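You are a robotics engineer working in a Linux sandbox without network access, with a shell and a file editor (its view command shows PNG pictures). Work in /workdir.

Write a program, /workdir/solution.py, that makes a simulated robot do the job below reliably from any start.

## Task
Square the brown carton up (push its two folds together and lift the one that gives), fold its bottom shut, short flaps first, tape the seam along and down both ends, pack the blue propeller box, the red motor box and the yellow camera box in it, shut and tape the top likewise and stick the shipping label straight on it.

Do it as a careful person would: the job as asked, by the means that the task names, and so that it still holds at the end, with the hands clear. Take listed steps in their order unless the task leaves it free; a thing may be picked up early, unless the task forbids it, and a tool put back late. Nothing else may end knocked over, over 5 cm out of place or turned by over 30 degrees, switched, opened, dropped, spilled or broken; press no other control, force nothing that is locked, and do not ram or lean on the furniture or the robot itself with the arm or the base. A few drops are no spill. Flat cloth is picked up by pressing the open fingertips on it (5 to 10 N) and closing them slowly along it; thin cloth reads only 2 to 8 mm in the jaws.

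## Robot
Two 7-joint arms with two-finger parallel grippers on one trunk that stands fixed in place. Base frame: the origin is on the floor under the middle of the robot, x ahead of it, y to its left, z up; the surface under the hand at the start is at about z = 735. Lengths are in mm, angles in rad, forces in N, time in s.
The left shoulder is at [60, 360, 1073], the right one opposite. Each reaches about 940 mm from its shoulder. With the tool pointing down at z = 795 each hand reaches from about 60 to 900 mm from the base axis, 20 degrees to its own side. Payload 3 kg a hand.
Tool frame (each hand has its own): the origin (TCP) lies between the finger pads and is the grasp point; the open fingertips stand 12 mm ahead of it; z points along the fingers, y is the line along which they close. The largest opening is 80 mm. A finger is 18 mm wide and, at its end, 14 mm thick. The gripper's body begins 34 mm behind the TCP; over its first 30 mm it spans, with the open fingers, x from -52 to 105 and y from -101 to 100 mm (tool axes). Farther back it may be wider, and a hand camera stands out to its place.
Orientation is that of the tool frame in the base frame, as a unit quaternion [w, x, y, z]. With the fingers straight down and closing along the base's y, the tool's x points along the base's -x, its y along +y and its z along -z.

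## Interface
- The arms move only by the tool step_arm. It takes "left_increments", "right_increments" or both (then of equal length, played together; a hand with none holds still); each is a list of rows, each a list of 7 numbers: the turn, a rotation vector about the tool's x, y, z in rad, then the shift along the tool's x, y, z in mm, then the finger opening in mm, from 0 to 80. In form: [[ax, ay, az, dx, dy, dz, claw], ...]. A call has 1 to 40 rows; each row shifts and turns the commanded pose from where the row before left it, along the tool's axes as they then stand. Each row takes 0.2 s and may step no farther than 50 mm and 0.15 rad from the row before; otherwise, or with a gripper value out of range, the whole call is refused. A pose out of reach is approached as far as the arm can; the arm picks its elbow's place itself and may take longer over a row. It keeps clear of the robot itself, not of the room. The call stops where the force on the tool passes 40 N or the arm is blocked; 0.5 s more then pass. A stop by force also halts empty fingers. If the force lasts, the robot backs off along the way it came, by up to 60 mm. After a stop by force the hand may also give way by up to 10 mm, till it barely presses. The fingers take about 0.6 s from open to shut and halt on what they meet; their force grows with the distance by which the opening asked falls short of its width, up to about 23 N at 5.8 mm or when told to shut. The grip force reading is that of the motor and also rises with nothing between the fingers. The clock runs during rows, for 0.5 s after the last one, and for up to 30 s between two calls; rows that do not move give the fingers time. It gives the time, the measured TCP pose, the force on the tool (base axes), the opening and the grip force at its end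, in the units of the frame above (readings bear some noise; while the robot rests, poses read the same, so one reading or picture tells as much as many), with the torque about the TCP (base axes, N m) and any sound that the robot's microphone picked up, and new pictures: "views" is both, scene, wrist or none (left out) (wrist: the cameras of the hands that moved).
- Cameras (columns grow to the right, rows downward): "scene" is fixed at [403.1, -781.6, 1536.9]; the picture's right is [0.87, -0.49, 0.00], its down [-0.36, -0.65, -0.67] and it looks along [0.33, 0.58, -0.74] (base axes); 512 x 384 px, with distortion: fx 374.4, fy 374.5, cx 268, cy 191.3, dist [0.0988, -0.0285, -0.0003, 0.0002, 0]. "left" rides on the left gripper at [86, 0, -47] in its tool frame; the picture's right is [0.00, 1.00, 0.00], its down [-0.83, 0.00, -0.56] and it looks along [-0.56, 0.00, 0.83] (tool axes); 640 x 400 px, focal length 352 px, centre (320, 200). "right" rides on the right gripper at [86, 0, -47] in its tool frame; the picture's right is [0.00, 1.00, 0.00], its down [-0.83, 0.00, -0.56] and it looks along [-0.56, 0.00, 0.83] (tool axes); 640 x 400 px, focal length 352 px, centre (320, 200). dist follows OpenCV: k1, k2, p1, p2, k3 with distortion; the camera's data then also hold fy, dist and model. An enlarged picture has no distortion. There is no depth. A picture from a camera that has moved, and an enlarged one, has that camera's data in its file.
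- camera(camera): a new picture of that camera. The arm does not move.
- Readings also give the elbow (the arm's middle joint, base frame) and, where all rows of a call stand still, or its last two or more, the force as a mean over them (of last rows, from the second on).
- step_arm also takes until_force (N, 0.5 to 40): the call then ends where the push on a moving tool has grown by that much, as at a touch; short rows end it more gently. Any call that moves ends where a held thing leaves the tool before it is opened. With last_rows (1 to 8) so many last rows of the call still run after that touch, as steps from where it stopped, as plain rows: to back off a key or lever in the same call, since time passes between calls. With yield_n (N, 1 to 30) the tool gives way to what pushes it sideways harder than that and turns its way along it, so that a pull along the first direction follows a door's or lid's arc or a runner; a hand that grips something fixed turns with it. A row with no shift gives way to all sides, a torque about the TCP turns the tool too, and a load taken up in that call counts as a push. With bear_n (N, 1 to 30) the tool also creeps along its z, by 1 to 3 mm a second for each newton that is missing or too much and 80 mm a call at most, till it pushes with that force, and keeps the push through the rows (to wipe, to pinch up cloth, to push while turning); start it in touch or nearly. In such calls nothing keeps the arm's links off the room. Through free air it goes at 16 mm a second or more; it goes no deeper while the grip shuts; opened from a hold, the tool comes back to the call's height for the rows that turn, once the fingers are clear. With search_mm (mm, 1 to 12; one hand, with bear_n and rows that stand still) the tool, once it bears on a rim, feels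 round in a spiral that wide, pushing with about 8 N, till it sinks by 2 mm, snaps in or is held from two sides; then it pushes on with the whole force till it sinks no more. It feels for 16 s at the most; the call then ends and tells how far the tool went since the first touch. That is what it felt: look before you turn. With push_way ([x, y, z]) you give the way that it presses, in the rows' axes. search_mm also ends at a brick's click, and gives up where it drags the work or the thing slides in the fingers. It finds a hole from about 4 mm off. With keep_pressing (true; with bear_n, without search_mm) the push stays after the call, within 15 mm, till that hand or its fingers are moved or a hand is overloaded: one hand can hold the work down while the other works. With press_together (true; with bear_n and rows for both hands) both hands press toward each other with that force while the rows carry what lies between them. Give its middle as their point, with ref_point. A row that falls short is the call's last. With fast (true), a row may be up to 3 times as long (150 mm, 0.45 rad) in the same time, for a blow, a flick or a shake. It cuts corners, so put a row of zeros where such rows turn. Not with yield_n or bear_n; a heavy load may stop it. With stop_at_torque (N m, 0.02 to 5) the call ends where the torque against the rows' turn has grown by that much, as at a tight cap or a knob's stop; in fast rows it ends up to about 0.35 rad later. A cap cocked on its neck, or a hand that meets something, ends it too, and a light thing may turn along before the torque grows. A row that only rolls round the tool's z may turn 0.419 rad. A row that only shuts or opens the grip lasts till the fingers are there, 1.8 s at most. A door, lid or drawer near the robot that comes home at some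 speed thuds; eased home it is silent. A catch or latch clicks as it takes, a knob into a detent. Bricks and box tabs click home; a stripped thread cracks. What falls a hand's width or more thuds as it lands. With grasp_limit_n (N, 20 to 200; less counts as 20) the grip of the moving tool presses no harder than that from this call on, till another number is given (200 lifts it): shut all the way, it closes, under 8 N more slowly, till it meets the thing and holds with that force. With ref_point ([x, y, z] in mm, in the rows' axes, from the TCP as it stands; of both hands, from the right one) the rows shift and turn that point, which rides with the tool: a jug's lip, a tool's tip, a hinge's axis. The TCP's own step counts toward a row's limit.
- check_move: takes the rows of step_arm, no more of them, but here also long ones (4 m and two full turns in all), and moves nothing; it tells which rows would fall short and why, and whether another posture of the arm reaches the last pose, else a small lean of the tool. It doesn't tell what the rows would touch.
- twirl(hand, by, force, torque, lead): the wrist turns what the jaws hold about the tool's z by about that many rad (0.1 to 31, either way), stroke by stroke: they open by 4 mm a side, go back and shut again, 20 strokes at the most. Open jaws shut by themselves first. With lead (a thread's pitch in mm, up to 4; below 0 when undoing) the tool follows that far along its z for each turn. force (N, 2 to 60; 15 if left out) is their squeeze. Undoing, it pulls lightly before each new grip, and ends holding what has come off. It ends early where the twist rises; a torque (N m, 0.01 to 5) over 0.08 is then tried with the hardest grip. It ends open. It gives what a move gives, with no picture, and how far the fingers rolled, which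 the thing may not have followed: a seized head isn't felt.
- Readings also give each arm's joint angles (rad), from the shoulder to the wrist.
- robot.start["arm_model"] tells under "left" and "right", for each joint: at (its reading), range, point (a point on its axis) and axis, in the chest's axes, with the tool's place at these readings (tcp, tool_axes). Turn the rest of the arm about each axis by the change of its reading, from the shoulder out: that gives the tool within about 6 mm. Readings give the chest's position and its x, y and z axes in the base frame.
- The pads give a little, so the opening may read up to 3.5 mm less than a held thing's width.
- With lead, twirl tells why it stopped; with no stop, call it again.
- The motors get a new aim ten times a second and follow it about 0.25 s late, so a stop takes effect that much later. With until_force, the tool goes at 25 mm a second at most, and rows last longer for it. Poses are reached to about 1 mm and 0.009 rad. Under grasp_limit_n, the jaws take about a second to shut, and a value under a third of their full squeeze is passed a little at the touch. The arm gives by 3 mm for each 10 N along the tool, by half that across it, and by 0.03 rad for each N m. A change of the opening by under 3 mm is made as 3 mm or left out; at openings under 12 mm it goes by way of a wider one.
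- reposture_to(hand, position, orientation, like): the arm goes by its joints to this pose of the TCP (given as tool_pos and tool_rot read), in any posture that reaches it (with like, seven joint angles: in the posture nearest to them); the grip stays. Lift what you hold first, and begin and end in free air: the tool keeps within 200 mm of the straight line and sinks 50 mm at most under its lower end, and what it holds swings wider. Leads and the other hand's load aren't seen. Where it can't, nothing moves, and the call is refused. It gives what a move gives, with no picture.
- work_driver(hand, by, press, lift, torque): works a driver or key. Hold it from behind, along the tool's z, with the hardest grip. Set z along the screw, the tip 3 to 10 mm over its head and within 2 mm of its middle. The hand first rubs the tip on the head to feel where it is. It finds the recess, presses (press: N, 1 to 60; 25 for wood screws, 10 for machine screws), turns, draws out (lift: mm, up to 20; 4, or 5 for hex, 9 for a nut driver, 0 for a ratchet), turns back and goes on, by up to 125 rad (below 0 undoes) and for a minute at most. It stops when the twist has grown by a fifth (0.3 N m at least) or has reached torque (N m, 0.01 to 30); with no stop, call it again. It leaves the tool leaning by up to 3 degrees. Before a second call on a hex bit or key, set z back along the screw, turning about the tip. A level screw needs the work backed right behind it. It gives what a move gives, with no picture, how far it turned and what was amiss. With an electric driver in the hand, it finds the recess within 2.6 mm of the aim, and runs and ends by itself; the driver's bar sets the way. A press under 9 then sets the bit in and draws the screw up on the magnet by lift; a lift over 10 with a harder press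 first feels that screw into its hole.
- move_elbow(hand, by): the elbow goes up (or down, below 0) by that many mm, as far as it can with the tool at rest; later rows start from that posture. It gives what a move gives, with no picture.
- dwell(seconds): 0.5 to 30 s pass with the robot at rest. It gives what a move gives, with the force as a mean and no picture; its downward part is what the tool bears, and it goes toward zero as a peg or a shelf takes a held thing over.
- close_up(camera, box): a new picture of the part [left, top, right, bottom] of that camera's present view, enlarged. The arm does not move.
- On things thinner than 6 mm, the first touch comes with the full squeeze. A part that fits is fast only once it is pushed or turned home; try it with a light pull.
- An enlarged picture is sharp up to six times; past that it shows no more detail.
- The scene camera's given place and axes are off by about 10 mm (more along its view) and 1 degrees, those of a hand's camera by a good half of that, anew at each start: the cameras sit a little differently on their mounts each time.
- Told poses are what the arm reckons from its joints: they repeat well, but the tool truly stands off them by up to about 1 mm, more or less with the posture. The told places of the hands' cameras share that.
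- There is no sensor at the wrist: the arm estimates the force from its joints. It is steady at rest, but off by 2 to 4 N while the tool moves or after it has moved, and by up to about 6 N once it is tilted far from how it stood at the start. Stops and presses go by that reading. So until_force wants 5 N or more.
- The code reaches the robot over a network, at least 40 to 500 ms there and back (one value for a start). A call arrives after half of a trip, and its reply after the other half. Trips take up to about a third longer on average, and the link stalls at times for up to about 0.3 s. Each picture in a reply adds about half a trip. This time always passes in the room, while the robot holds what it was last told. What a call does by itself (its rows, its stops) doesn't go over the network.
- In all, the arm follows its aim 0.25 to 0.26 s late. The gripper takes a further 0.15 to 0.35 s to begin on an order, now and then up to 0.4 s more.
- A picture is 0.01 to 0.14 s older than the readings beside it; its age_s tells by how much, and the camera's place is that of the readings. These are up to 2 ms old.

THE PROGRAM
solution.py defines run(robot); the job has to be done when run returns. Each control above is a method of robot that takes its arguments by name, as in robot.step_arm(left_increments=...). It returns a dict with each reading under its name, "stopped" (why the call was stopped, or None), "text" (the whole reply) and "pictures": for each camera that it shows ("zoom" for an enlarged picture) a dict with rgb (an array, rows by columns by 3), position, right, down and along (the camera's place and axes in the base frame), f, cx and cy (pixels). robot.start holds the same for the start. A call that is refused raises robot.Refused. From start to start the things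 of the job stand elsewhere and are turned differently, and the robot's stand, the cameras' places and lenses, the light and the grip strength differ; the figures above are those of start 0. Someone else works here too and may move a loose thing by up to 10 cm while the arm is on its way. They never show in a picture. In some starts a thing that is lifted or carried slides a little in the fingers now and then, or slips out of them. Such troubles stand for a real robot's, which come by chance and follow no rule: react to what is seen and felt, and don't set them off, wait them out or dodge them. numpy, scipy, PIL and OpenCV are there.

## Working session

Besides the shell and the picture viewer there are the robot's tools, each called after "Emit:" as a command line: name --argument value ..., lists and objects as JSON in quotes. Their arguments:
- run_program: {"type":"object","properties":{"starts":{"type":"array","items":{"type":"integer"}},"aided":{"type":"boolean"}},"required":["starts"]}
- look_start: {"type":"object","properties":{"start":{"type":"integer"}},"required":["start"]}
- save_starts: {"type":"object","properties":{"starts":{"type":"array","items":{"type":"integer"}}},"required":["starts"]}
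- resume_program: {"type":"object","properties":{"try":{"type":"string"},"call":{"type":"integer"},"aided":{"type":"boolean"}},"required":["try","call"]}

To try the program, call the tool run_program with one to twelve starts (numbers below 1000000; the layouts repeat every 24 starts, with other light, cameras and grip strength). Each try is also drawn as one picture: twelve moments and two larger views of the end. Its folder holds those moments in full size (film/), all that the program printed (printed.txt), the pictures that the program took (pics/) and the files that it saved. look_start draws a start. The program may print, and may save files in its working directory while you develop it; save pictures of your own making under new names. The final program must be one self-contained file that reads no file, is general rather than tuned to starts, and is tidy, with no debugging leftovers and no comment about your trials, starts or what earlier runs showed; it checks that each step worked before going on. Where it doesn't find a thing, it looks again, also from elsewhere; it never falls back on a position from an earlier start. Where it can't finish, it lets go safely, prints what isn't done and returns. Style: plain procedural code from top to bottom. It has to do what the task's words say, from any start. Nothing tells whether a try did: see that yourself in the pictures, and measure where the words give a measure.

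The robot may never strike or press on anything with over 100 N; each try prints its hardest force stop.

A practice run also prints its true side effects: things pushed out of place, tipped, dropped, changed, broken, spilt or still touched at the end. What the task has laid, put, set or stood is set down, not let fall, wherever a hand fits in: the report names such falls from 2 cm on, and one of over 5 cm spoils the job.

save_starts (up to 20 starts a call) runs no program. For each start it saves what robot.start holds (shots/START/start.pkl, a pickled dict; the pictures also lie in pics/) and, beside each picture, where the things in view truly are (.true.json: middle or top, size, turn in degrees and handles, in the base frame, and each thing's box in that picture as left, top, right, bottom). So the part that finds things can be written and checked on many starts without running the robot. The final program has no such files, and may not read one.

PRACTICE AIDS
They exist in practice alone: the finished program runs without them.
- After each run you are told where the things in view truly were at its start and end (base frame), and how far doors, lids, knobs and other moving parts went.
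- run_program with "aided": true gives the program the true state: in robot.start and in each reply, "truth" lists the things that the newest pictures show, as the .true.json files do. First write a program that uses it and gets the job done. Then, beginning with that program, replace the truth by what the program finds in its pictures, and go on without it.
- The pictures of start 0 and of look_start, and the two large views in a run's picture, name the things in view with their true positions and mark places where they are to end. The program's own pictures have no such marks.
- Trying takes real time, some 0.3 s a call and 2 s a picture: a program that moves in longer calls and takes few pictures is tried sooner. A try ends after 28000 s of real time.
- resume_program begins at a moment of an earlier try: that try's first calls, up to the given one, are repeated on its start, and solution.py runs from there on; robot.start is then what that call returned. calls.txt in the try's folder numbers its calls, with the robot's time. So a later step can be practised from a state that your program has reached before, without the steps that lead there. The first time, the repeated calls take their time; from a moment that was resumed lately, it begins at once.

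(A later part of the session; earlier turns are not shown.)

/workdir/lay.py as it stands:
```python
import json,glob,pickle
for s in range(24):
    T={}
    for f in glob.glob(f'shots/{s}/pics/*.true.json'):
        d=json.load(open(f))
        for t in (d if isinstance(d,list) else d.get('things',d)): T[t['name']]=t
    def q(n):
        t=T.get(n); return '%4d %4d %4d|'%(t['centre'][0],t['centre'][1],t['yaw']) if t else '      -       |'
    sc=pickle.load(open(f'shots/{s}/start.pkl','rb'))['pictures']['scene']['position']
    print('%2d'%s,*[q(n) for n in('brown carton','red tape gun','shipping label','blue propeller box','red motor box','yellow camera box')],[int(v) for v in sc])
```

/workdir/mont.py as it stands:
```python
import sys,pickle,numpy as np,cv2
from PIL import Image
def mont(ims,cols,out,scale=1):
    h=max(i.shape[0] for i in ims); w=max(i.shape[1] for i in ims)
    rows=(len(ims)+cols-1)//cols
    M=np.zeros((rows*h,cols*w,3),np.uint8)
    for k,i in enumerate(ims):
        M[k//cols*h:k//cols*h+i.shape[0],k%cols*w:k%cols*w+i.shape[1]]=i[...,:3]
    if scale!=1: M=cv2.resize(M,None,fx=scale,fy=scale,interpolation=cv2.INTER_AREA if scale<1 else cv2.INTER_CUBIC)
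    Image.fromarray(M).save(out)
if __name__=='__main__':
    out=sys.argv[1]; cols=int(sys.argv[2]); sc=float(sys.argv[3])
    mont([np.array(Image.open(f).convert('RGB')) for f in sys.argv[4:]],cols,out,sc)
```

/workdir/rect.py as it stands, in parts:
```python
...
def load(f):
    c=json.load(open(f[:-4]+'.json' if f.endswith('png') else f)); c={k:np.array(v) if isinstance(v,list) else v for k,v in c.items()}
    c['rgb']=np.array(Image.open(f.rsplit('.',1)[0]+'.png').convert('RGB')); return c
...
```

View /workdir/v/a.png

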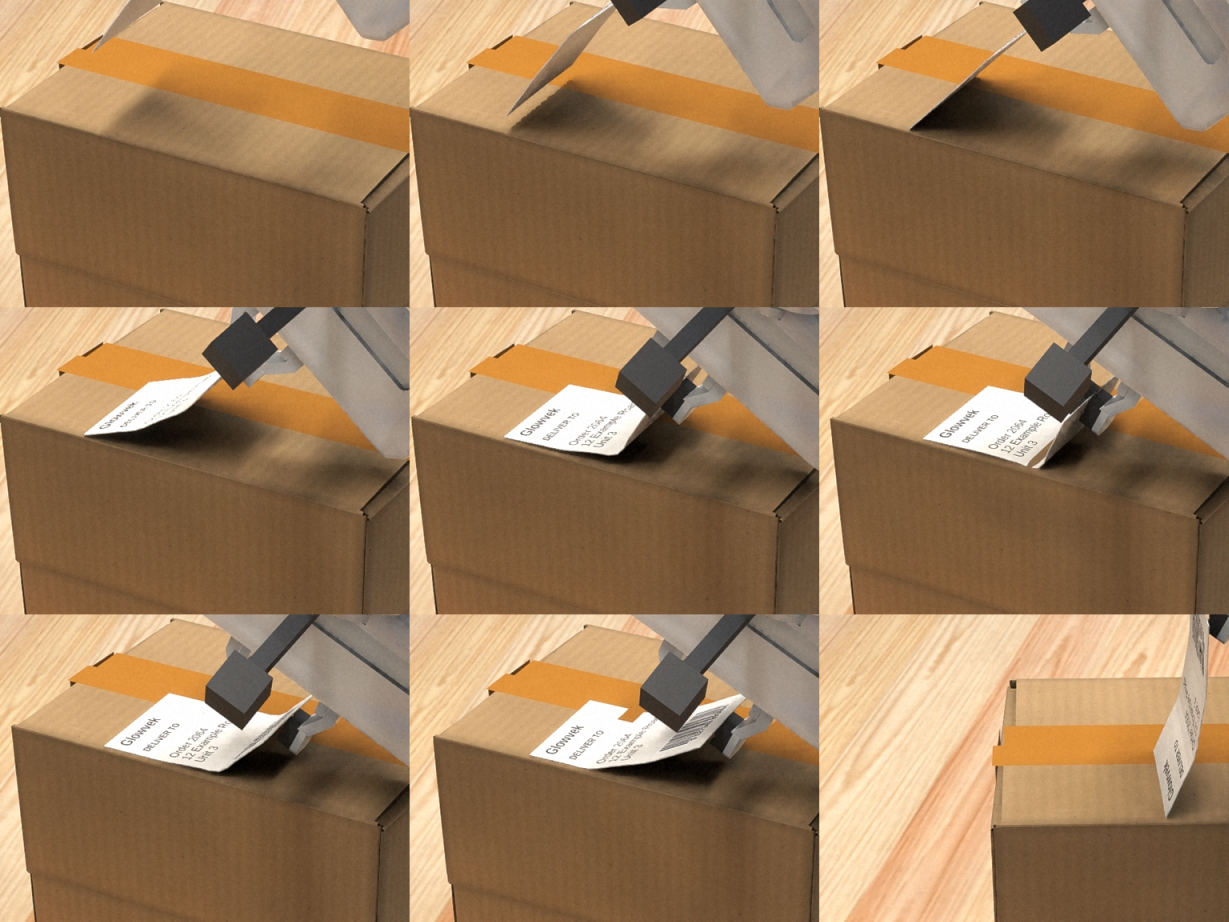

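```bash
cd /workdir; ls; cat base.py; cat last.sh
```

```text
base.py
kin.py
last.sh
lay.py
mont.py
pics
rect.py
runs
shots
solution.py
start0
t.py
v
import numpy as np, cv2, json
from scipy.spatial.transform import Rotation as Rot
from PIL import Image
np.set_printoptions(suppress=True,precision=2,linewidth=200)
X,Y,Z=np.eye(3)
def quat2R(q): return Rot.from_quat([q[1],q[2],q[3],q[0]]).as_matrix()
def R2quat(R):
    q=Rot.from_matrix(R).as_quat(); return [float(q[3]),float(q[0]),float(q[1]),float(q[2])]
def unit(v):
    v=np.array(v,float); return v/np.linalg.norm(v)
def V(*a): return np.array(a,float)
def rot(axis,deg): return Rot.from_rotvec(unit(axis)*np.radians(deg)).as_matrix()
def frame(z,x):
    z=unit(z); x=np.array(x,float); x=unit(x-z*(x@z)); return np.column_stack([x,np.cross(z,x),z])
DOWN=frame(-Z,-X)
class G: strict=True
def log(*a):
    with open('log.txt','a') as f: print(*a,file=f)
def init(robot):
    G.robot=robot; G.s=robot.start; G.claw={h:(80. if robot.start[h+'_grip_width']>78 else 0.) for h in('left','right')}; G.k=0; G.cmd={h:pose(h) for h in('left','right')}; G.T={}; G.n=0
    AM.update({h:{k:np.array(v,float) for k,v in m.items()} for h,m in ARM.items()})
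    for t in robot.start.get('truth') or []: G.T[t['name']]=t
def pose(h): return np.array(G.s[h+'_tool_pos'],float),quat2R(G.s[h+'_tool_rot'])
def nrows(p0,R0,p1,R1,step,turn):
    return int(max(1,np.ceil(np.linalg.norm(p1-p0)/step),np.ceil(Rot.from_matrix(R0.T@R1).magnitude()/turn)))
def rows_to(p0,R0,p1,R1,claw,n):
    rv=Rot.from_matrix(R0.T@R1).as_rotvec(); rows=[];R=R0
    for i in range(n):
        d=R.T@((p1-p0)/n); rows.append([*(rv/n),*d,claw]); R=R@Rot.from_rotvec(rv/n).as_matrix()
    return [[float(v) for v in r] for r in rows]
def move(step=45,turn=0.14,left=None,right=None,**kw):
    paths={h:p for h,p in(('left',left),('right',right)) if p is not None}
    cur={h:G.cmd[h] for h in paths}; rows={h:[] for h in paths}
    for i in range(max(len(p) for p in paths.values())):
        tg={}
        for h,p in paths.items():
            w=p[min(i,len(p)-1)]; tg[h]=(np.array(w[0],float),w[1] if len(w)>1 and w[1] is not None else cur[h][1])
            if len(w)>2: G.claw[h]=w[2]
        n=max(nrows(*cur[h],*tg[h],step,turn) for h in paths)
        for h in paths: rows[h]+=rows_to(*cur[h],*tg[h],G.claw[h],n); cur[h]=tg[h]
    N=len(next(iter(rows.values())))
    for i in range(0,N,40):
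        G.s=G.robot.step_arm(**{h+'_increments':r[i:i+40] for h,r in rows.items()},**kw); G.n+=1
        if G.s['stopped']: break
    for h in paths:
        p1,R1=pose(h); G.cmd[h]=pose(h) if G.s['stopped'] or 'short' in G.s['text'] else cur[h]
        log('#%d'%G.n,h[0],I(cur[h][0]),'e',I(p1-cur[h][0]),'F',I(G.s[h+'_contact_force']),'g%.0f'%G.s[h+'_grip_width'],(G.s['stopped'] or '')[:70].replace('the force on the tool',''))
    if 'short' in G.s['text']:
        log([l for l in G.s['text'].split('\n') if 'short' in l],[G.s[h+'_joint angles'] for h in paths]); snap(); raise SystemExit
    if G.s['stopped'] and 'until_force' not in kw and G.strict: snap(); raise SystemExit
    return G.s
def go(h,p,R=None,claw=None,**kw):
    if claw is not None:G.claw[h]=claw
    return move(**{h:[(p,R)]},**kw)
def grip(h,w,n=1,**kw):
    G.claw[h]=w; G.s=G.robot.step_arm(**{h+'_increments':[[0,0,0,0,0,0,w]]*n},**kw); G.n+=1
    log('#%d'%G.n,h,'grip',G.s[h+'_grip_width'],G.s[h+'_grip_force'],G.s[h+'_contact_force'],G.s[h+'_torque'])
def dwell(t):
    G.s=G.robot.dwell(seconds=t); G.n+=1
def repost(h,p,R,**kw):
    G.s=G.robot.reposture_to(hand=h,position=[float(v) for v in p],orientation=R2quat(R),**kw); G.n+=1; G.cmd[h]=pose(h); log('#%d'%G.n,h,'repost',G.s[h+'_joint angles'],G.s['stopped'])
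def campose(target,dirn,dist,up):
    a=unit(dirn); up=np.array(up,float); d=-unit(up-a*(up@a)); r=np.cross(d,a)
    Cw=np.column_stack([r,d,a]); Ct=np.column_stack([[0,1,0],[-0.827,0,-0.5623],[-0.5623,0,0.827]])
    R=Rot.from_matrix(Cw@np.linalg.inv(Ct)).as_matrix()
    return np.array(target)-a*dist-R@np.array([86,0,-47.]),R
def look(h,*a): return go(h,*campose(*a))
def save(name,pic): Image.fromarray(pic['rgb']).save(name+'.png')
def proj(pic,P):
    d=np.array(P)-pic['position']; z=d@pic['along']
    return V(pic['cx']+pic['f']*(d@pic['right'])/z,pic['cy']+pic['f']*(d@pic['down'])/z),z
def truth(r):
    for t in r.get('truth') or []: G.T[t['name']]=t
    S={t['name'].replace('brown carton','').strip():t for t in r.get('truth') or []}
    s=' '.join('%s=%.0f'%(''.join(w[0] for w in n.split()[:-1])+n.split()[-1][0].upper(),t['now']) for n,t in sorted(S.items()) if 'now' in t and abs(t['now'])>1.5 and n not in('back wall','right wall'))
    c=S.get('')
    log('    T',I([*c['centre'],c['yaw'],c['tilt']]) if c else '',s)
def snap(P=None,size=250,cam='scene',name=None):
    G.k+=1; name=name or 's%02d'%G.k
    if P is None:
        r=G.robot.camera(camera=cam); pic=r['pictures'][cam]
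    else:
        pic=G.robot.start['pictures']['scene'] if cam=='scene' and 'scene' in G.robot.start.get('pictures',{}) else None
        if pic is None: pic=G.robot.camera(camera=cam)['pictures'][cam]; G.n+=1
        (u,v),z=proj(pic,P); hh=size*pic['f']/z; H,W=pic['rgb'].shape[:2]
        r=G.robot.close_up(camera=cam,box=[int(max(0,u-hh*W/H)),int(max(0,v-hh)),int(min(W,u+hh*W/H)),int(min(H,v+hh))]); pic=r['pictures']['zoom']
    G.n+=1; save(name,pic); log('   snap',name); truth(r); return pic

def tr(): truth(G.robot.camera(camera='left')); G.n+=1
def thing(n):
    t=G.T.get(n); log('    ',n,t and {k:v for k,v in t.items() if k not in('name','box')}); return t
GR=V(-40,-17,0)
def gun(P,T,tau,N=Z):
    a=np.radians(tau); u=-N*np.cos(a)-T*np.sin(a); w=-T*np.cos(a)+N*np.sin(a); s=np.cross(u,w)
    return np.array(P)+(GR[0]-141.5)*u+(GR[1]+50.5)*w, frame(-s,-u)
def said():
    t=[l for l in G.s['text'].split('\n') if not l.startswith(('left','right','time','chest','stop'))]
    if t: log('   said',t)
def hand(az,pitch,roll=0):
    d=rot(Z,az)@rot(Y,pitch)@X
    return rot(d,roll)@frame(d,rot(Z,az)@rot(Y,pitch)@Z)
def tip(P,R,*c): return (np.array(P,float)-12*R[:,2],R,*c)
def sync():
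    for h in G.cmd: G.cmd[h]=pose(h)
def squeeze(c,Rc,th,pre,half=122,t=48,w=60):
    o={}
    for h,s in(('left',1),('right',-1)):
        R=Rc@rot(Y,th)@rot(X,-s*t)@frame(-Z,s*Y); o[h]=(np.array(c)+Rc@V(0,s*(half-pre),0)-R@V(-9,0,12),R,w)
    return o
def both(*ws,**kw): return move(left=[w['left'] for w in ws],right=[w['right'] for w in ws],**kw)

def I(v): return '('+','.join('%d'%round(float(x)) for x in v)+')'
import pickle,numpy as np
from scipy.spatial.transform import Rotation as Rot
CH=np.array([0,0,1073.])
def rodr(a,t):
    K=np.array([[0,-a[2],a[1]],[a[2],0,-a[0]],[-a[1],a[0],0]]); return np.eye(3)+np.sin(t)*K+(1-np.cos(t))*K@K
AM={}
def fk(h,q):
    m=AM[h]; R=np.eye(3); t=CH.copy(); P=[];AX=[]
    for i in range(7):
        a=m['axis'][i]/np.linalg.norm(m['axis'][i]); p=m['point'][i]; P.append(R@p+t); AX.append(R@a)
        Q=rodr(a,q[i]-m['at'][i]); t=t+R@(p-Q@p); R=R@Q
    return R@m['tcp']+t,R@m['tool_axes'].T,np.array(P),np.array(AX)
def ik(h,p,R,q0,it=80,ref=None,marg=0.05):
    q=np.array(q0,float); lo,hi=AM[h]['range'].T; lo=lo+marg; hi=hi-marg
    for k in range(it):
        t,Rr,P,AX=fk(h,q); e=np.r_[(p-t)/300,Rot.from_matrix(R@Rr.T).as_rotvec()]
        J=np.vstack([np.cross(AX,t-P).T/300,AX.T]); Ji=J.T@np.linalg.inv(J@J.T+2e-3*np.eye(6))
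        d=Ji@e
        if ref is not None and k<it-15: d+=(np.eye(7)-Ji@J)@(ref-q)*.2
        elif np.linalg.norm(e)<1e-3: break
        d*=min(1,.4/np.abs(d).max()); q=np.clip(q+d,lo,hi)
    return q,np.linalg.norm(e)
def margin(h,q):
    lo,hi=AM[h]['range'].T; return np.minimum(q-lo,hi-q).min()
def sols(h,p,R,n=30,seed=0):
    r=np.random.default_rng(seed); lo,hi=AM[h]['range'].T; out=[]; ref=np.array([0,0,0,1.9,0,1.2,-.7])
    for i in range(n):
        q,e=ik(h,np.array(p,float),R,r.uniform(lo,hi)*[.5,.5,.5,1,1,1,1],ref=ref)
        if e<3e-3 and all(np.abs(q-o).max()>.4 for o in out): out.append(q)
    return out
ARM={'left': {'at': [0.22462, 0.28379, 0.10681, 1.7572, -0.03334, 1.10235, 0.34156], 'range': [[-2.86234, 2.86234], [-1.72788, 1.72788], [-2.86234, 2.86234], [0.10472, 3.03687], [-2.86234, 2.86234], [-0.57596, 3.12414], [-3.64774, 2.07694]], 'point': [[60.0, 360.0, 0.0], [60.0, 360.0, 0.0], [146.2, 340.3, 303.4], [221.1, 314.2, 280.4], [579.8, 189.3, 180.6], [579.8, 189.3, 180.6], [662.7, 159.7, 73.6]], 'axis': [[0.0, 0.0, -1.0], [0.2227, 0.9749, 0.0], [-0.2729, 0.0624, -0.96], [0.3213, 0.9465, -0.0299], [-0.8405, 0.2995, 0.4515], [0.3356, 0.942, -0.0001], [0.0, 0.0001, 1.0]], 'slides': [False, False, False, False, False, False, False], 'tcp': [662.7, 159.7, -26.4], 'tool_axes': [[-1.0, 0.0007, 0.0], [0.0007, 1.0, -0.0001], [0.0, -0.0001, -1.0]]}, 'right': {'at': [0.09634, -0.08919, 0.05131, 2.23629, 0.00559, 0.99431, 0.14434], 'range': [[-2.86234, 2.86234], [-1.72788, 1.72788], [-2.86234, 2.86234], [0.10472, 3.03687], [-2.86234, 2.86234], [-0.57596, 3.12414], [-3.64774, 2.07694]], 'point': [[60.0, -360.0, 0.0], [60.0, -360.0, 0.0], [32.0, -362.7, 314.7], [113.2, -350.6, 322.1], [476.3, -297.3, 182.0], [476.3, -297.3, 182.0], [563.4, -284.6, 75.0]], 'axis':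 [[0.0, 0.0, 1.0], [-0.0962, 0.9954, 0.0], [-0.0887, -0.0086, 0.996], [-0.147, 0.9891, -0.0046], [0.8297, 0.1208, -0.545], [-0.144, 0.9896, 0.0001], [0.0001, 0.0001, -1.0]], 'slides': [False, False, False, False, False, False, False], 'tcp': [563.4, -284.6, -25.0], 'tool_axes': [[-1.0, -0.0001, -0.0001], [-0.0001, 1.0, 0.0001], [0.0001, 0.0001, -1.0]]}}
def post(h,p,R,q0):
    q,e=ik(h,np.array(p,float),R,q0,marg=.2); log('   like',np.round(q,2),round(e,3)); repost(h,p,R,like=[float(v) for v in q])
def follow(h,q0,ws,n=8):
    q=np.array(q0,float); p0,R0,_,_=fk(h,q); mm=9; me=0
    for w in ws:
        p1,R1=np.array(w[0],float),w[1]; rv=Rot.from_matrix(R0.T@R1).as_rotvec()
        for k in range(1,n+1):
            q,e=ik(h,p0+(p1-p0)*k/n,R0@Rot.from_rotvec(rv*k/n).as_matrix(),q,it=30,marg=0.02); mm=min(mm,margin(h,q)); me=max(me,e)
        p0,R0=p1,R1
    return np.round(q,2),round(float(mm),2),round(float(me),3)
def off():
    AM.update({h:{k:np.array(v,float) for k,v in m.items()} for h,m in ARM.items()})
def carton():
    a,b=G.T['brown carton'],G.T['brown carton back wall']; C=(V(*a['centre'])+V(*b['centre']))/2; C[2]+=51; AZ=a['yaw']+180; log('   carton',I(C),AZ)
    T=rot(Z,AZ)@X; return C,AZ,T,np.cross(T,Z)
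def up(w,d): return (w[0]+d,*w[1:])
def touch(c,n,R,*claw,w=0):
    pts=[R@V(sx*9,sy*(w/2+14),12) for sx in(-1,1) for sy in(-1,1)]; lo=min(n@p for p in pts); m=np.mean([p for p in pts if n@p<lo+1],axis=0)
    return (c-m,R,*claw)
def heard(): return ' '.join(l for l in G.s['text'].split('\n') if 'heard' in l)
#!/bin/bash
# last.sh cols scale glob
R=$(ls -d runs/*/ | tail -1); echo $R; cut -c1-${W:-190} $R/log.txt | tail -${N:-60}; tail -5 $R/printed.txt | cut -c1-300
python3 mont.py v/a.png ${1:-3} ${2:-0.8} $(ls $R/${3:-s[0-9]*}.png); date
```

```bash
cd /workdir; ls runs | tail -40; python3 lay.py; tail -30 runs/034_start8/calls.txt; nproc; free -g
```

```text
002_start1
004_start8
005_start8
006_start8
007_start8
008_start8
009_start8
010_start8
011_start8
012_start8
013_start8
014_start8
015_start8
016_start8
017_start8
018_start8
019_start8
020_start8
021_start8
022_start8
023_start8
024_start8
025_start8
026_start8
027_start8
028_start8
029_start8
030_start8
031_start8
032_start8
033_start8
034_start8
 0  684 -241  -96|       -       |  878    0 -126|  612  -20 -173|  739  -19 -115|  750  112 -165| [403, -781, 1536]
 1  757 -221  -87|       -       |  793  194 -119|  660  210  -57|  752   32  -54|  621   -5  -22| [355, -838, 1898]
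 2  644  -67 -102|       -       |  827  158  -86|  605  216 -162|  745  240   98|  720  127 -100| [215, -747, 1843]
 3  714 -214  -76|       -       |  905   75  -80|  715  295  -14|  731   94  -92|  832  205  123| [-183, -1063, 1963]
 4  668  -87  -97|       -       |  889  118  -64|  633  307   -3|  739  189   23|  583  119   40| [527, 591, 1567]
 5  770 -228  -95|       -       |  846   39 -103|  734    2  -73|  630  151 -101|  588   17   58| [503, -774, 1529]
 6  662 -179  -77|  703 -563    7|  797   54  -66|  734  244   18|  624  128   19|  570   34   71| [318, -1049, 1628]
 7  761 -243  -94|       -       |  820   94  -98|  628   91   17|  591  -53  -67|  647  246  -56| [106, -685, 1928]
 8  705  -70  -90|  719 -488    5|  805  185  -90|  747  333   92|  651  280 -178|  554  326  -17| [428, 784, 1394]
 9  673 -100  -67|       -       |  831   68 -101|  635  159 -178|  725   86 -168|  760  256 -148| [184, 449, 1909]
10  644 -124  -97|  738 -514    6|  790   82  -96|  600  280  -41|  602   73  123|  514   61 -106| [103, 897, 1503]
11  768 -254 -116|       -       |  875  -15 -113|  788  166  133|  738  -37   -7|  629  122   58| [466, -649, 1624]
12       -       |  659 -662   -2|  809  -38  -74|  628  103   33|  564    0    4|  672  -52 -147| [-17, -647, 1494]
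13  655 -108  -82|       -       |  839  268 -115|  729  350   99|  688  127 -167|  629  311  160| [486, 757, 1906]
14  670 -109  -82|  816 -506    9|  869  242  -99|  717  350  -14|  773  227 -104|  685   93   79| [448, 856, 1673]
15  755 -220  -90|       -       |  855   35  -90|  728  207   57|  734  -30   20|  643  -22 -180| [537, 402, 1654]
16  706 -152  -94|       -       |  834  176  -93|  648  326  -60|  661  101  -20|  586   23  173| [242, -667, 1405]
17  748 -165  -95|       -       |  857   89  -90|  729  311  167|  659  141  101|  725   28   15| [382, -1179, 2078]
18  624 -235  -91|       -       |  836   65  -76|  755  -64    5|  724  120   85|  632   44   -6| [-82, -863, 1565]
19  684 -137 -121|       -       |  752  120  -97|  490   69   89|  598  295 -165|  572  103 -160| [339, -770, 1362]
20  589 -142  -81|       -       |  814   70 -107|  582  205  156|  574   67   17|  587  319   66| [338, -625, 1592]
21  655 -220  -90|       -       |  755   35  -90|  566  212 -164|  514   53  -21|  568  -56  165| [214, -693, 1531]
22  705 -220  -90|       -       |  805   35  -90|  623  155  154|  572  -21   67|  694  -42  152| [489, -652, 1650]
23  618 -203  -72|       -       |  824   45  -87|  586  126 -121|  646  248 -165|  632  -15 -123| [550, -737, 1584]
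277 284.3 s step_arm
278 284.4 s camera
279 284.5 s close_up
280 286.9 s step_arm
281 287.0 s camera
282 287.1 s close_up
283 289.2 s step_arm
284 289.3 s camera
285 289.4 s close_up
286 290.8 s step_arm
287 290.8 s camera
288 290.9 s close_up
289 292.6 s step_arm
290 292.7 s camera
291 292.8 s close_up
292 294.4 s step_arm
293 294.5 s camera
294 294.6 s close_up
295 296.0 s step_arm
296 296.1 s camera
297 296.2 s close_up
298 298.6 s step_arm
299 298.6 s camera
300 298.7 s close_up
301 300.3 s step_arm
302 300.3 s camera
303 300.4 s close_up
304 303.8 s step_arm
305 303.9 s camera
306 304.0 s close_up
2
               total        used        free      shared  buff/cache   available
Mem:               3           0           3           0           0           3
Swap:              0           0           0
```

View /workdir/start0/pics/000_scene.png

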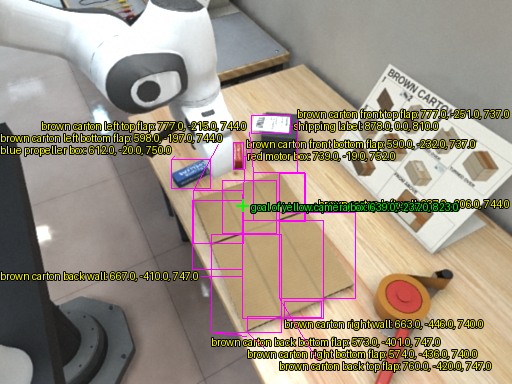

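```bash
cd /workdir; cat solution.py | sed -n '/^def run/,$p'; cat runs/034_start8/log.txt | tail -50; ls runs/034_start8 runs/034_start8/film; cat runs/034_start8/printed.txt | tail
```

```text
def run(robot):
    init(robot); G.claw={'left':0,'right':0}
    D=rot(Z,-14)@X; L=np.cross(Z,D); O=V(656,-100,923.75)+L*45
    def W(a,h,p): return (O+D*a+Z*h,hand(-14,p,-90))
    p,R=pose('left'); move(left=[(p+V(-30,0,130),R),W(-11,130,40)]); log(G.s['left_joint angles']); snap(O,90); thing('shipping label')
    for w in((-11,90,40),(-13,75,42),(-22,55,48),(-32,35,58),(-38,21,65)):
        move(left=[W(*w)],step=6); log(heard()); snap(O,90); thing('shipping label')
    grip('left',24,3); snap(O,90); thing('shipping label')
    move(left=[W(-52,30,65)],step=5); snap(O,90); move(left=[W(-85,50,65),W(-100,110,65)],step=8); snap(O,90); thing('shipping label'); log(heard())
#1 l (656,-54,1054) e (0,0,-1) F (1,0,-1) g0 
[-0.002, 0.422, 0.663, 1.85, -1.482, 0.457, -0.063]
   snap s01
    T (631,-183,871,-15,90) bbF=90 fbF=90 lbF=91 lW=88 rbF=94
     shipping label {'centre': [687.0, -59.0, 1016.0], 'size': [76.0, 114.0, 0.0], 'yaw': -103.0, 'tilt': 51, 'foot_top_z': [973.0, 1058.0]}
#4 l (656,-54,1014) e (0,0,-1) F (1,-2,1) g0 

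   snap s02
    T (631,-183,871,-15,90) bbF=90 fbF=90 lbF=91 lW=88 rbF=94
     shipping label {'centre': [687.0, -59.0, 975.0], 'size': [76.0, 114.0, 0.0], 'yaw': -103.0, 'tilt': 52, 'foot_top_z': [932.0, 1019.0]}
#7 l (654,-53,999) e (0,0,-1) F (0,-1,0) g0 

   snap s03
    T (631,-183,871,-15,90) bbF=90 fbF=90 lbF=91 lW=88 rbF=94
     shipping label {'centre': [689.0, -59.0, 964.0], 'size': [76.0, 114.0, 0.0], 'yaw': -103.0, 'tilt': 46, 'foot_top_z': [923.0, 1004.0]}
#10 l (646,-51,979) e (0,0,-1) F (2,0,0) g0 

   snap s04
    T (631,-183,871,-15,90) bbF=90 fbF=90 lbF=91 lW=88 rbF=94
     shipping label {'centre': [687.0, -58.0, 954.0], 'size': [76.0, 114.0, 0.0], 'yaw': -103.0, 'tilt': 32, 'foot_top_z': [923.0, 985.0]}
#13 l (636,-49,959) e (0,0,-1) F (1,-2,1) g0 

   snap s05
    T (629,-181,871,-15,90) bbF=90 fbF=90 lbF=91 lW=88 rbF=94
     shipping label {'centre': [679.0, -56.0, 944.0], 'size': [76.0, 114.0, 0.0], 'yaw': -104.0, 'tilt': 10, 'foot_top_z': [923.0, 965.0]}
#16 l (630,-47,945) e (2,-1,6) F (5,-4,11) g0 

   snap s06
    T (624,-181,871,-15,90) bbF=90 fbF=90 lbF=91 lW=88 rbF=94
     shipping label {'centre': [674.0, -56.0, 941.0], 'size': [76.0, 114.0, 0.0], 'yaw': -104.0, 'tilt': 2, 'foot_top_z': [923.0, 958.0]}
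#19 left grip 24.4 0.1 [0.2, -2.4, -0.1] [0.49, 0.04, -0.01]
   snap s07
    T (623,-180,871,-15,90) bbF=90 fbF=90 lbF=91 lW=88 rbF=94
     shipping label {'centre': [668.0, -55.0, 938.0], 'size': [76.0, 114.0, 0.0], 'yaw': -104.0, 'tilt': 5, 'foot_top_z': [923.0, 953.0]}
#22 l (616,-44,954) e (1,0,-1) F (2,-4,-2) g24 
   snap s08
    T (617,-176,871,-12,90) bbF=90 fbF=90 lbF=91 lW=88 rbF=94
#25 l (570,-32,1034) e (1,0,-1) F (0,0,-2) g24 
   snap s09
    T (586,-158,871,15,90) bbF=90 fbF=90 lbF=90 lW=88 rbF=94
     shipping label {'centre': [577.0, -23.0, 979.0], 'size': [76.0, 114.0, 0.0], 'yaw': -73.0, 'tilt': 83, 'foot_top_z': [924.0, 1035.0]}

runs/034_start8:
calls.txt
film
film.png
log.txt
pics
printed.txt
s01.png
s02.png
s03.png
s04.png
s05.png
s06.png
s07.png
s08.png
s09.png
solution.py

runs/034_start8/film:
00_261s.png
01_275s.png
02_287s.png
03_289s.png
04_291s.png
05_293s.png
06_294s.png
07_296s.png
08_299s.png
09_300s.png
10_304s.png
11_304s.png
```

```bash
cd /workdir; ls shots/8 shots/8/pics; python3 -c "
import json
for t in json.load(open('shots/8/pics/000_scene.true.json')): print(t)
" 2>&1 | cut -c1-400; ls runs/024_start8 runs/031_start8 | head -60
```

```text
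shots/8:
pics
start.pkl

shots/8/pics:
000_left.json
000_left.png
000_left.true.json
000_right.json
000_right.png
000_right.true.json
000_scene.json
000_scene.png
000_scene.true.json
time_s
things
runs/024_start8:
calls.txt
film
film.png
log.txt
pics
printed.txt
s01.png
s02.png
s03.png
s04.png
s05.png
solution.py

runs/031_start8:
calls.txt
film
film.png
log.txt
pics
printed.txt
s01.png
s02.png
s03.png
solution.py
```

```bash
cd /workdir; python3 mont.py v/a.png 3 0.8 runs/034_start8/s0[4-9].png; python3 -c "
import json
for t in json.load(open('shots/8/pics/000_scene.true.json'))['things']: print(t)
" | cut -c1-330
```

```text
{'name': 'brown carton', 'centre': [705.0, -70.0, 737.0], 'size': [240.0, 101.0, 4.0], 'yaw': -90.0, 'tilt': 0, 'foot_top_z': [735.0, 738.0], 'box': [198, 202, 245, 212]}
{'name': 'blue propeller box', 'centre': [747.0, 333.0, 750.0], 'size': [140.0, 40.0, 30.0], 'yaw': 92.0, 'tilt': 0, 'foot_top_z': [735.0, 765.0], 'box': [110, 266, 171, 350]}
{'name': 'brown carton inside', 'top': [660.0, -70.0, 823.0], 'size': [228.0, 158.0], 'yaw': -90.0}
{'name': 'red motor box', 'centre': [651.0, 280.0, 752.0], 'size': [85.0, 45.0, 35.0], 'yaw': -178.0, 'tilt': 0, 'foot_top_z': [735.0, 770.0], 'box': [180, 269, 238, 312]}
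{'name': 'yellow camera box', 'centre': [554.0, 326.0, 752.0], 'size': [60.0, 45.0, 35.0], 'yaw': -17.0, 'tilt': 0, 'foot_top_z': [735.0, 770.0], 'box': [234, 299, 282, 349]}
{'name': 'shipping label', 'centre': [805.0, 185.0, 810.0], 'size': [76.0, 114.0, 0.0], 'yaw': -90.0, 'tilt': 0, 'foot_top_z': [809.0, 811.0], 'box': [104, 197, 180, 233]}
{'name': 'brown carton back bottom flap', 'centre': [611.0, -240.0, 747.0], 'handles': [[576.0, -279.0, 747.0]], 'moves': 'turns', 'axis': [0.0, -1.0, 0.0], 'pivot': [654.0, -240.0, 747.0], 'now': 0.0, 'shut_open': [90.0, 0.0], 'box': [265, 113, 316, 167]}
{'name': 'brown carton back wall', 'centre': [705.0, -240.0, 747.0], 'moves': 'turns', 'axis': [-1.0, 0.0, 0.0], 'pivot': [705.0, -360.0, 745.0], 'now': 178.0, 'shut_open': [90.0, 0.0], 'box': [221, 108, 285, 162]}
{'name': 'brown carton front bottom flap', 'centre': [611.0, -70.0, 737.0], 'handles': [[576.0, -31.0, 737.0]], 'moves': 'turns', 'axis': [0.0, 1.0, 0.0], 'pivot': [654.0, -70.0, 737.0], 'now': 0.0, 'shut_open': [90.0, 0.0], 'box': [245, 154, 305, 217]}
{'name': 'brown carton left bottom flap', 'centre': [615.0, -35.0, 744.0], 'handles': [[580.0, -62.0, 745.0]], 'moves': 'turns', 'axis': [0.0, -1.0, 0.03], 'pivot': [658.0, -35.0, 744.0], 'now': 0.0, 'shut_open': [90.0, 0.0], 'box': [243, 162, 298, 215]}
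{'name': 'brown carton left wall', 'centre': [705.0, -35.0, 744.0], 'moves': 'turns', 'axis': [-1.0, 0.0, 0.0], 'pivot': [705.0, -120.0, 745.0], 'now': 2.0, 'shut_open': [90.0, 0.0], 'box': [199, 156, 262, 210]}
{'name': 'brown carton back top flap', 'centre': [799.0, -240.0, 747.0], 'handles': [[834.0, -240.0, 747.0]], 'moves': 'turns', 'axis': [0.0, 1.0, 0.0], 'pivot': [756.0, -240.0, 747.0], 'now': 0.0, 'shut_open': [90.0, 0.0], 'box': [187, 104, 248, 155]}
{'name': 'brown carton front top flap', 'centre': [799.0, -70.0, 737.0], 'handles': [[834.0, -70.0, 737.0]], 'moves': 'turns', 'axis': [0.0, -1.0, 0.0], 'pivot': [756.0, -70.0, 737.0], 'now': 0.0, 'shut_open': [90.0, 0.0], 'box': [160, 151, 221, 203]}
{'name': 'brown carton left top flap', 'centre': [795.0, -35.0, 744.0], 'handles': [[830.0, -35.0, 744.0]], 'moves': 'turns', 'axis': [0.0, 1.0, -0.03], 'pivot': [752.0, -35.0, 744.0], 'now': 0.0, 'shut_open': [90.0, 0.0], 'box': [161, 152, 223, 202]}
{'name': 'red tape gun', 'centre': [719.0, -488.0, 764.0], 'size': [307.0, 125.0, 58.0], 'yaw': 5.0, 'tilt': 0, 'foot_top_z': [735.0, 793.0], 'handles': [[627.0, -513.0, 764.0]], 'box': [224, 62, 325, 100]}
```

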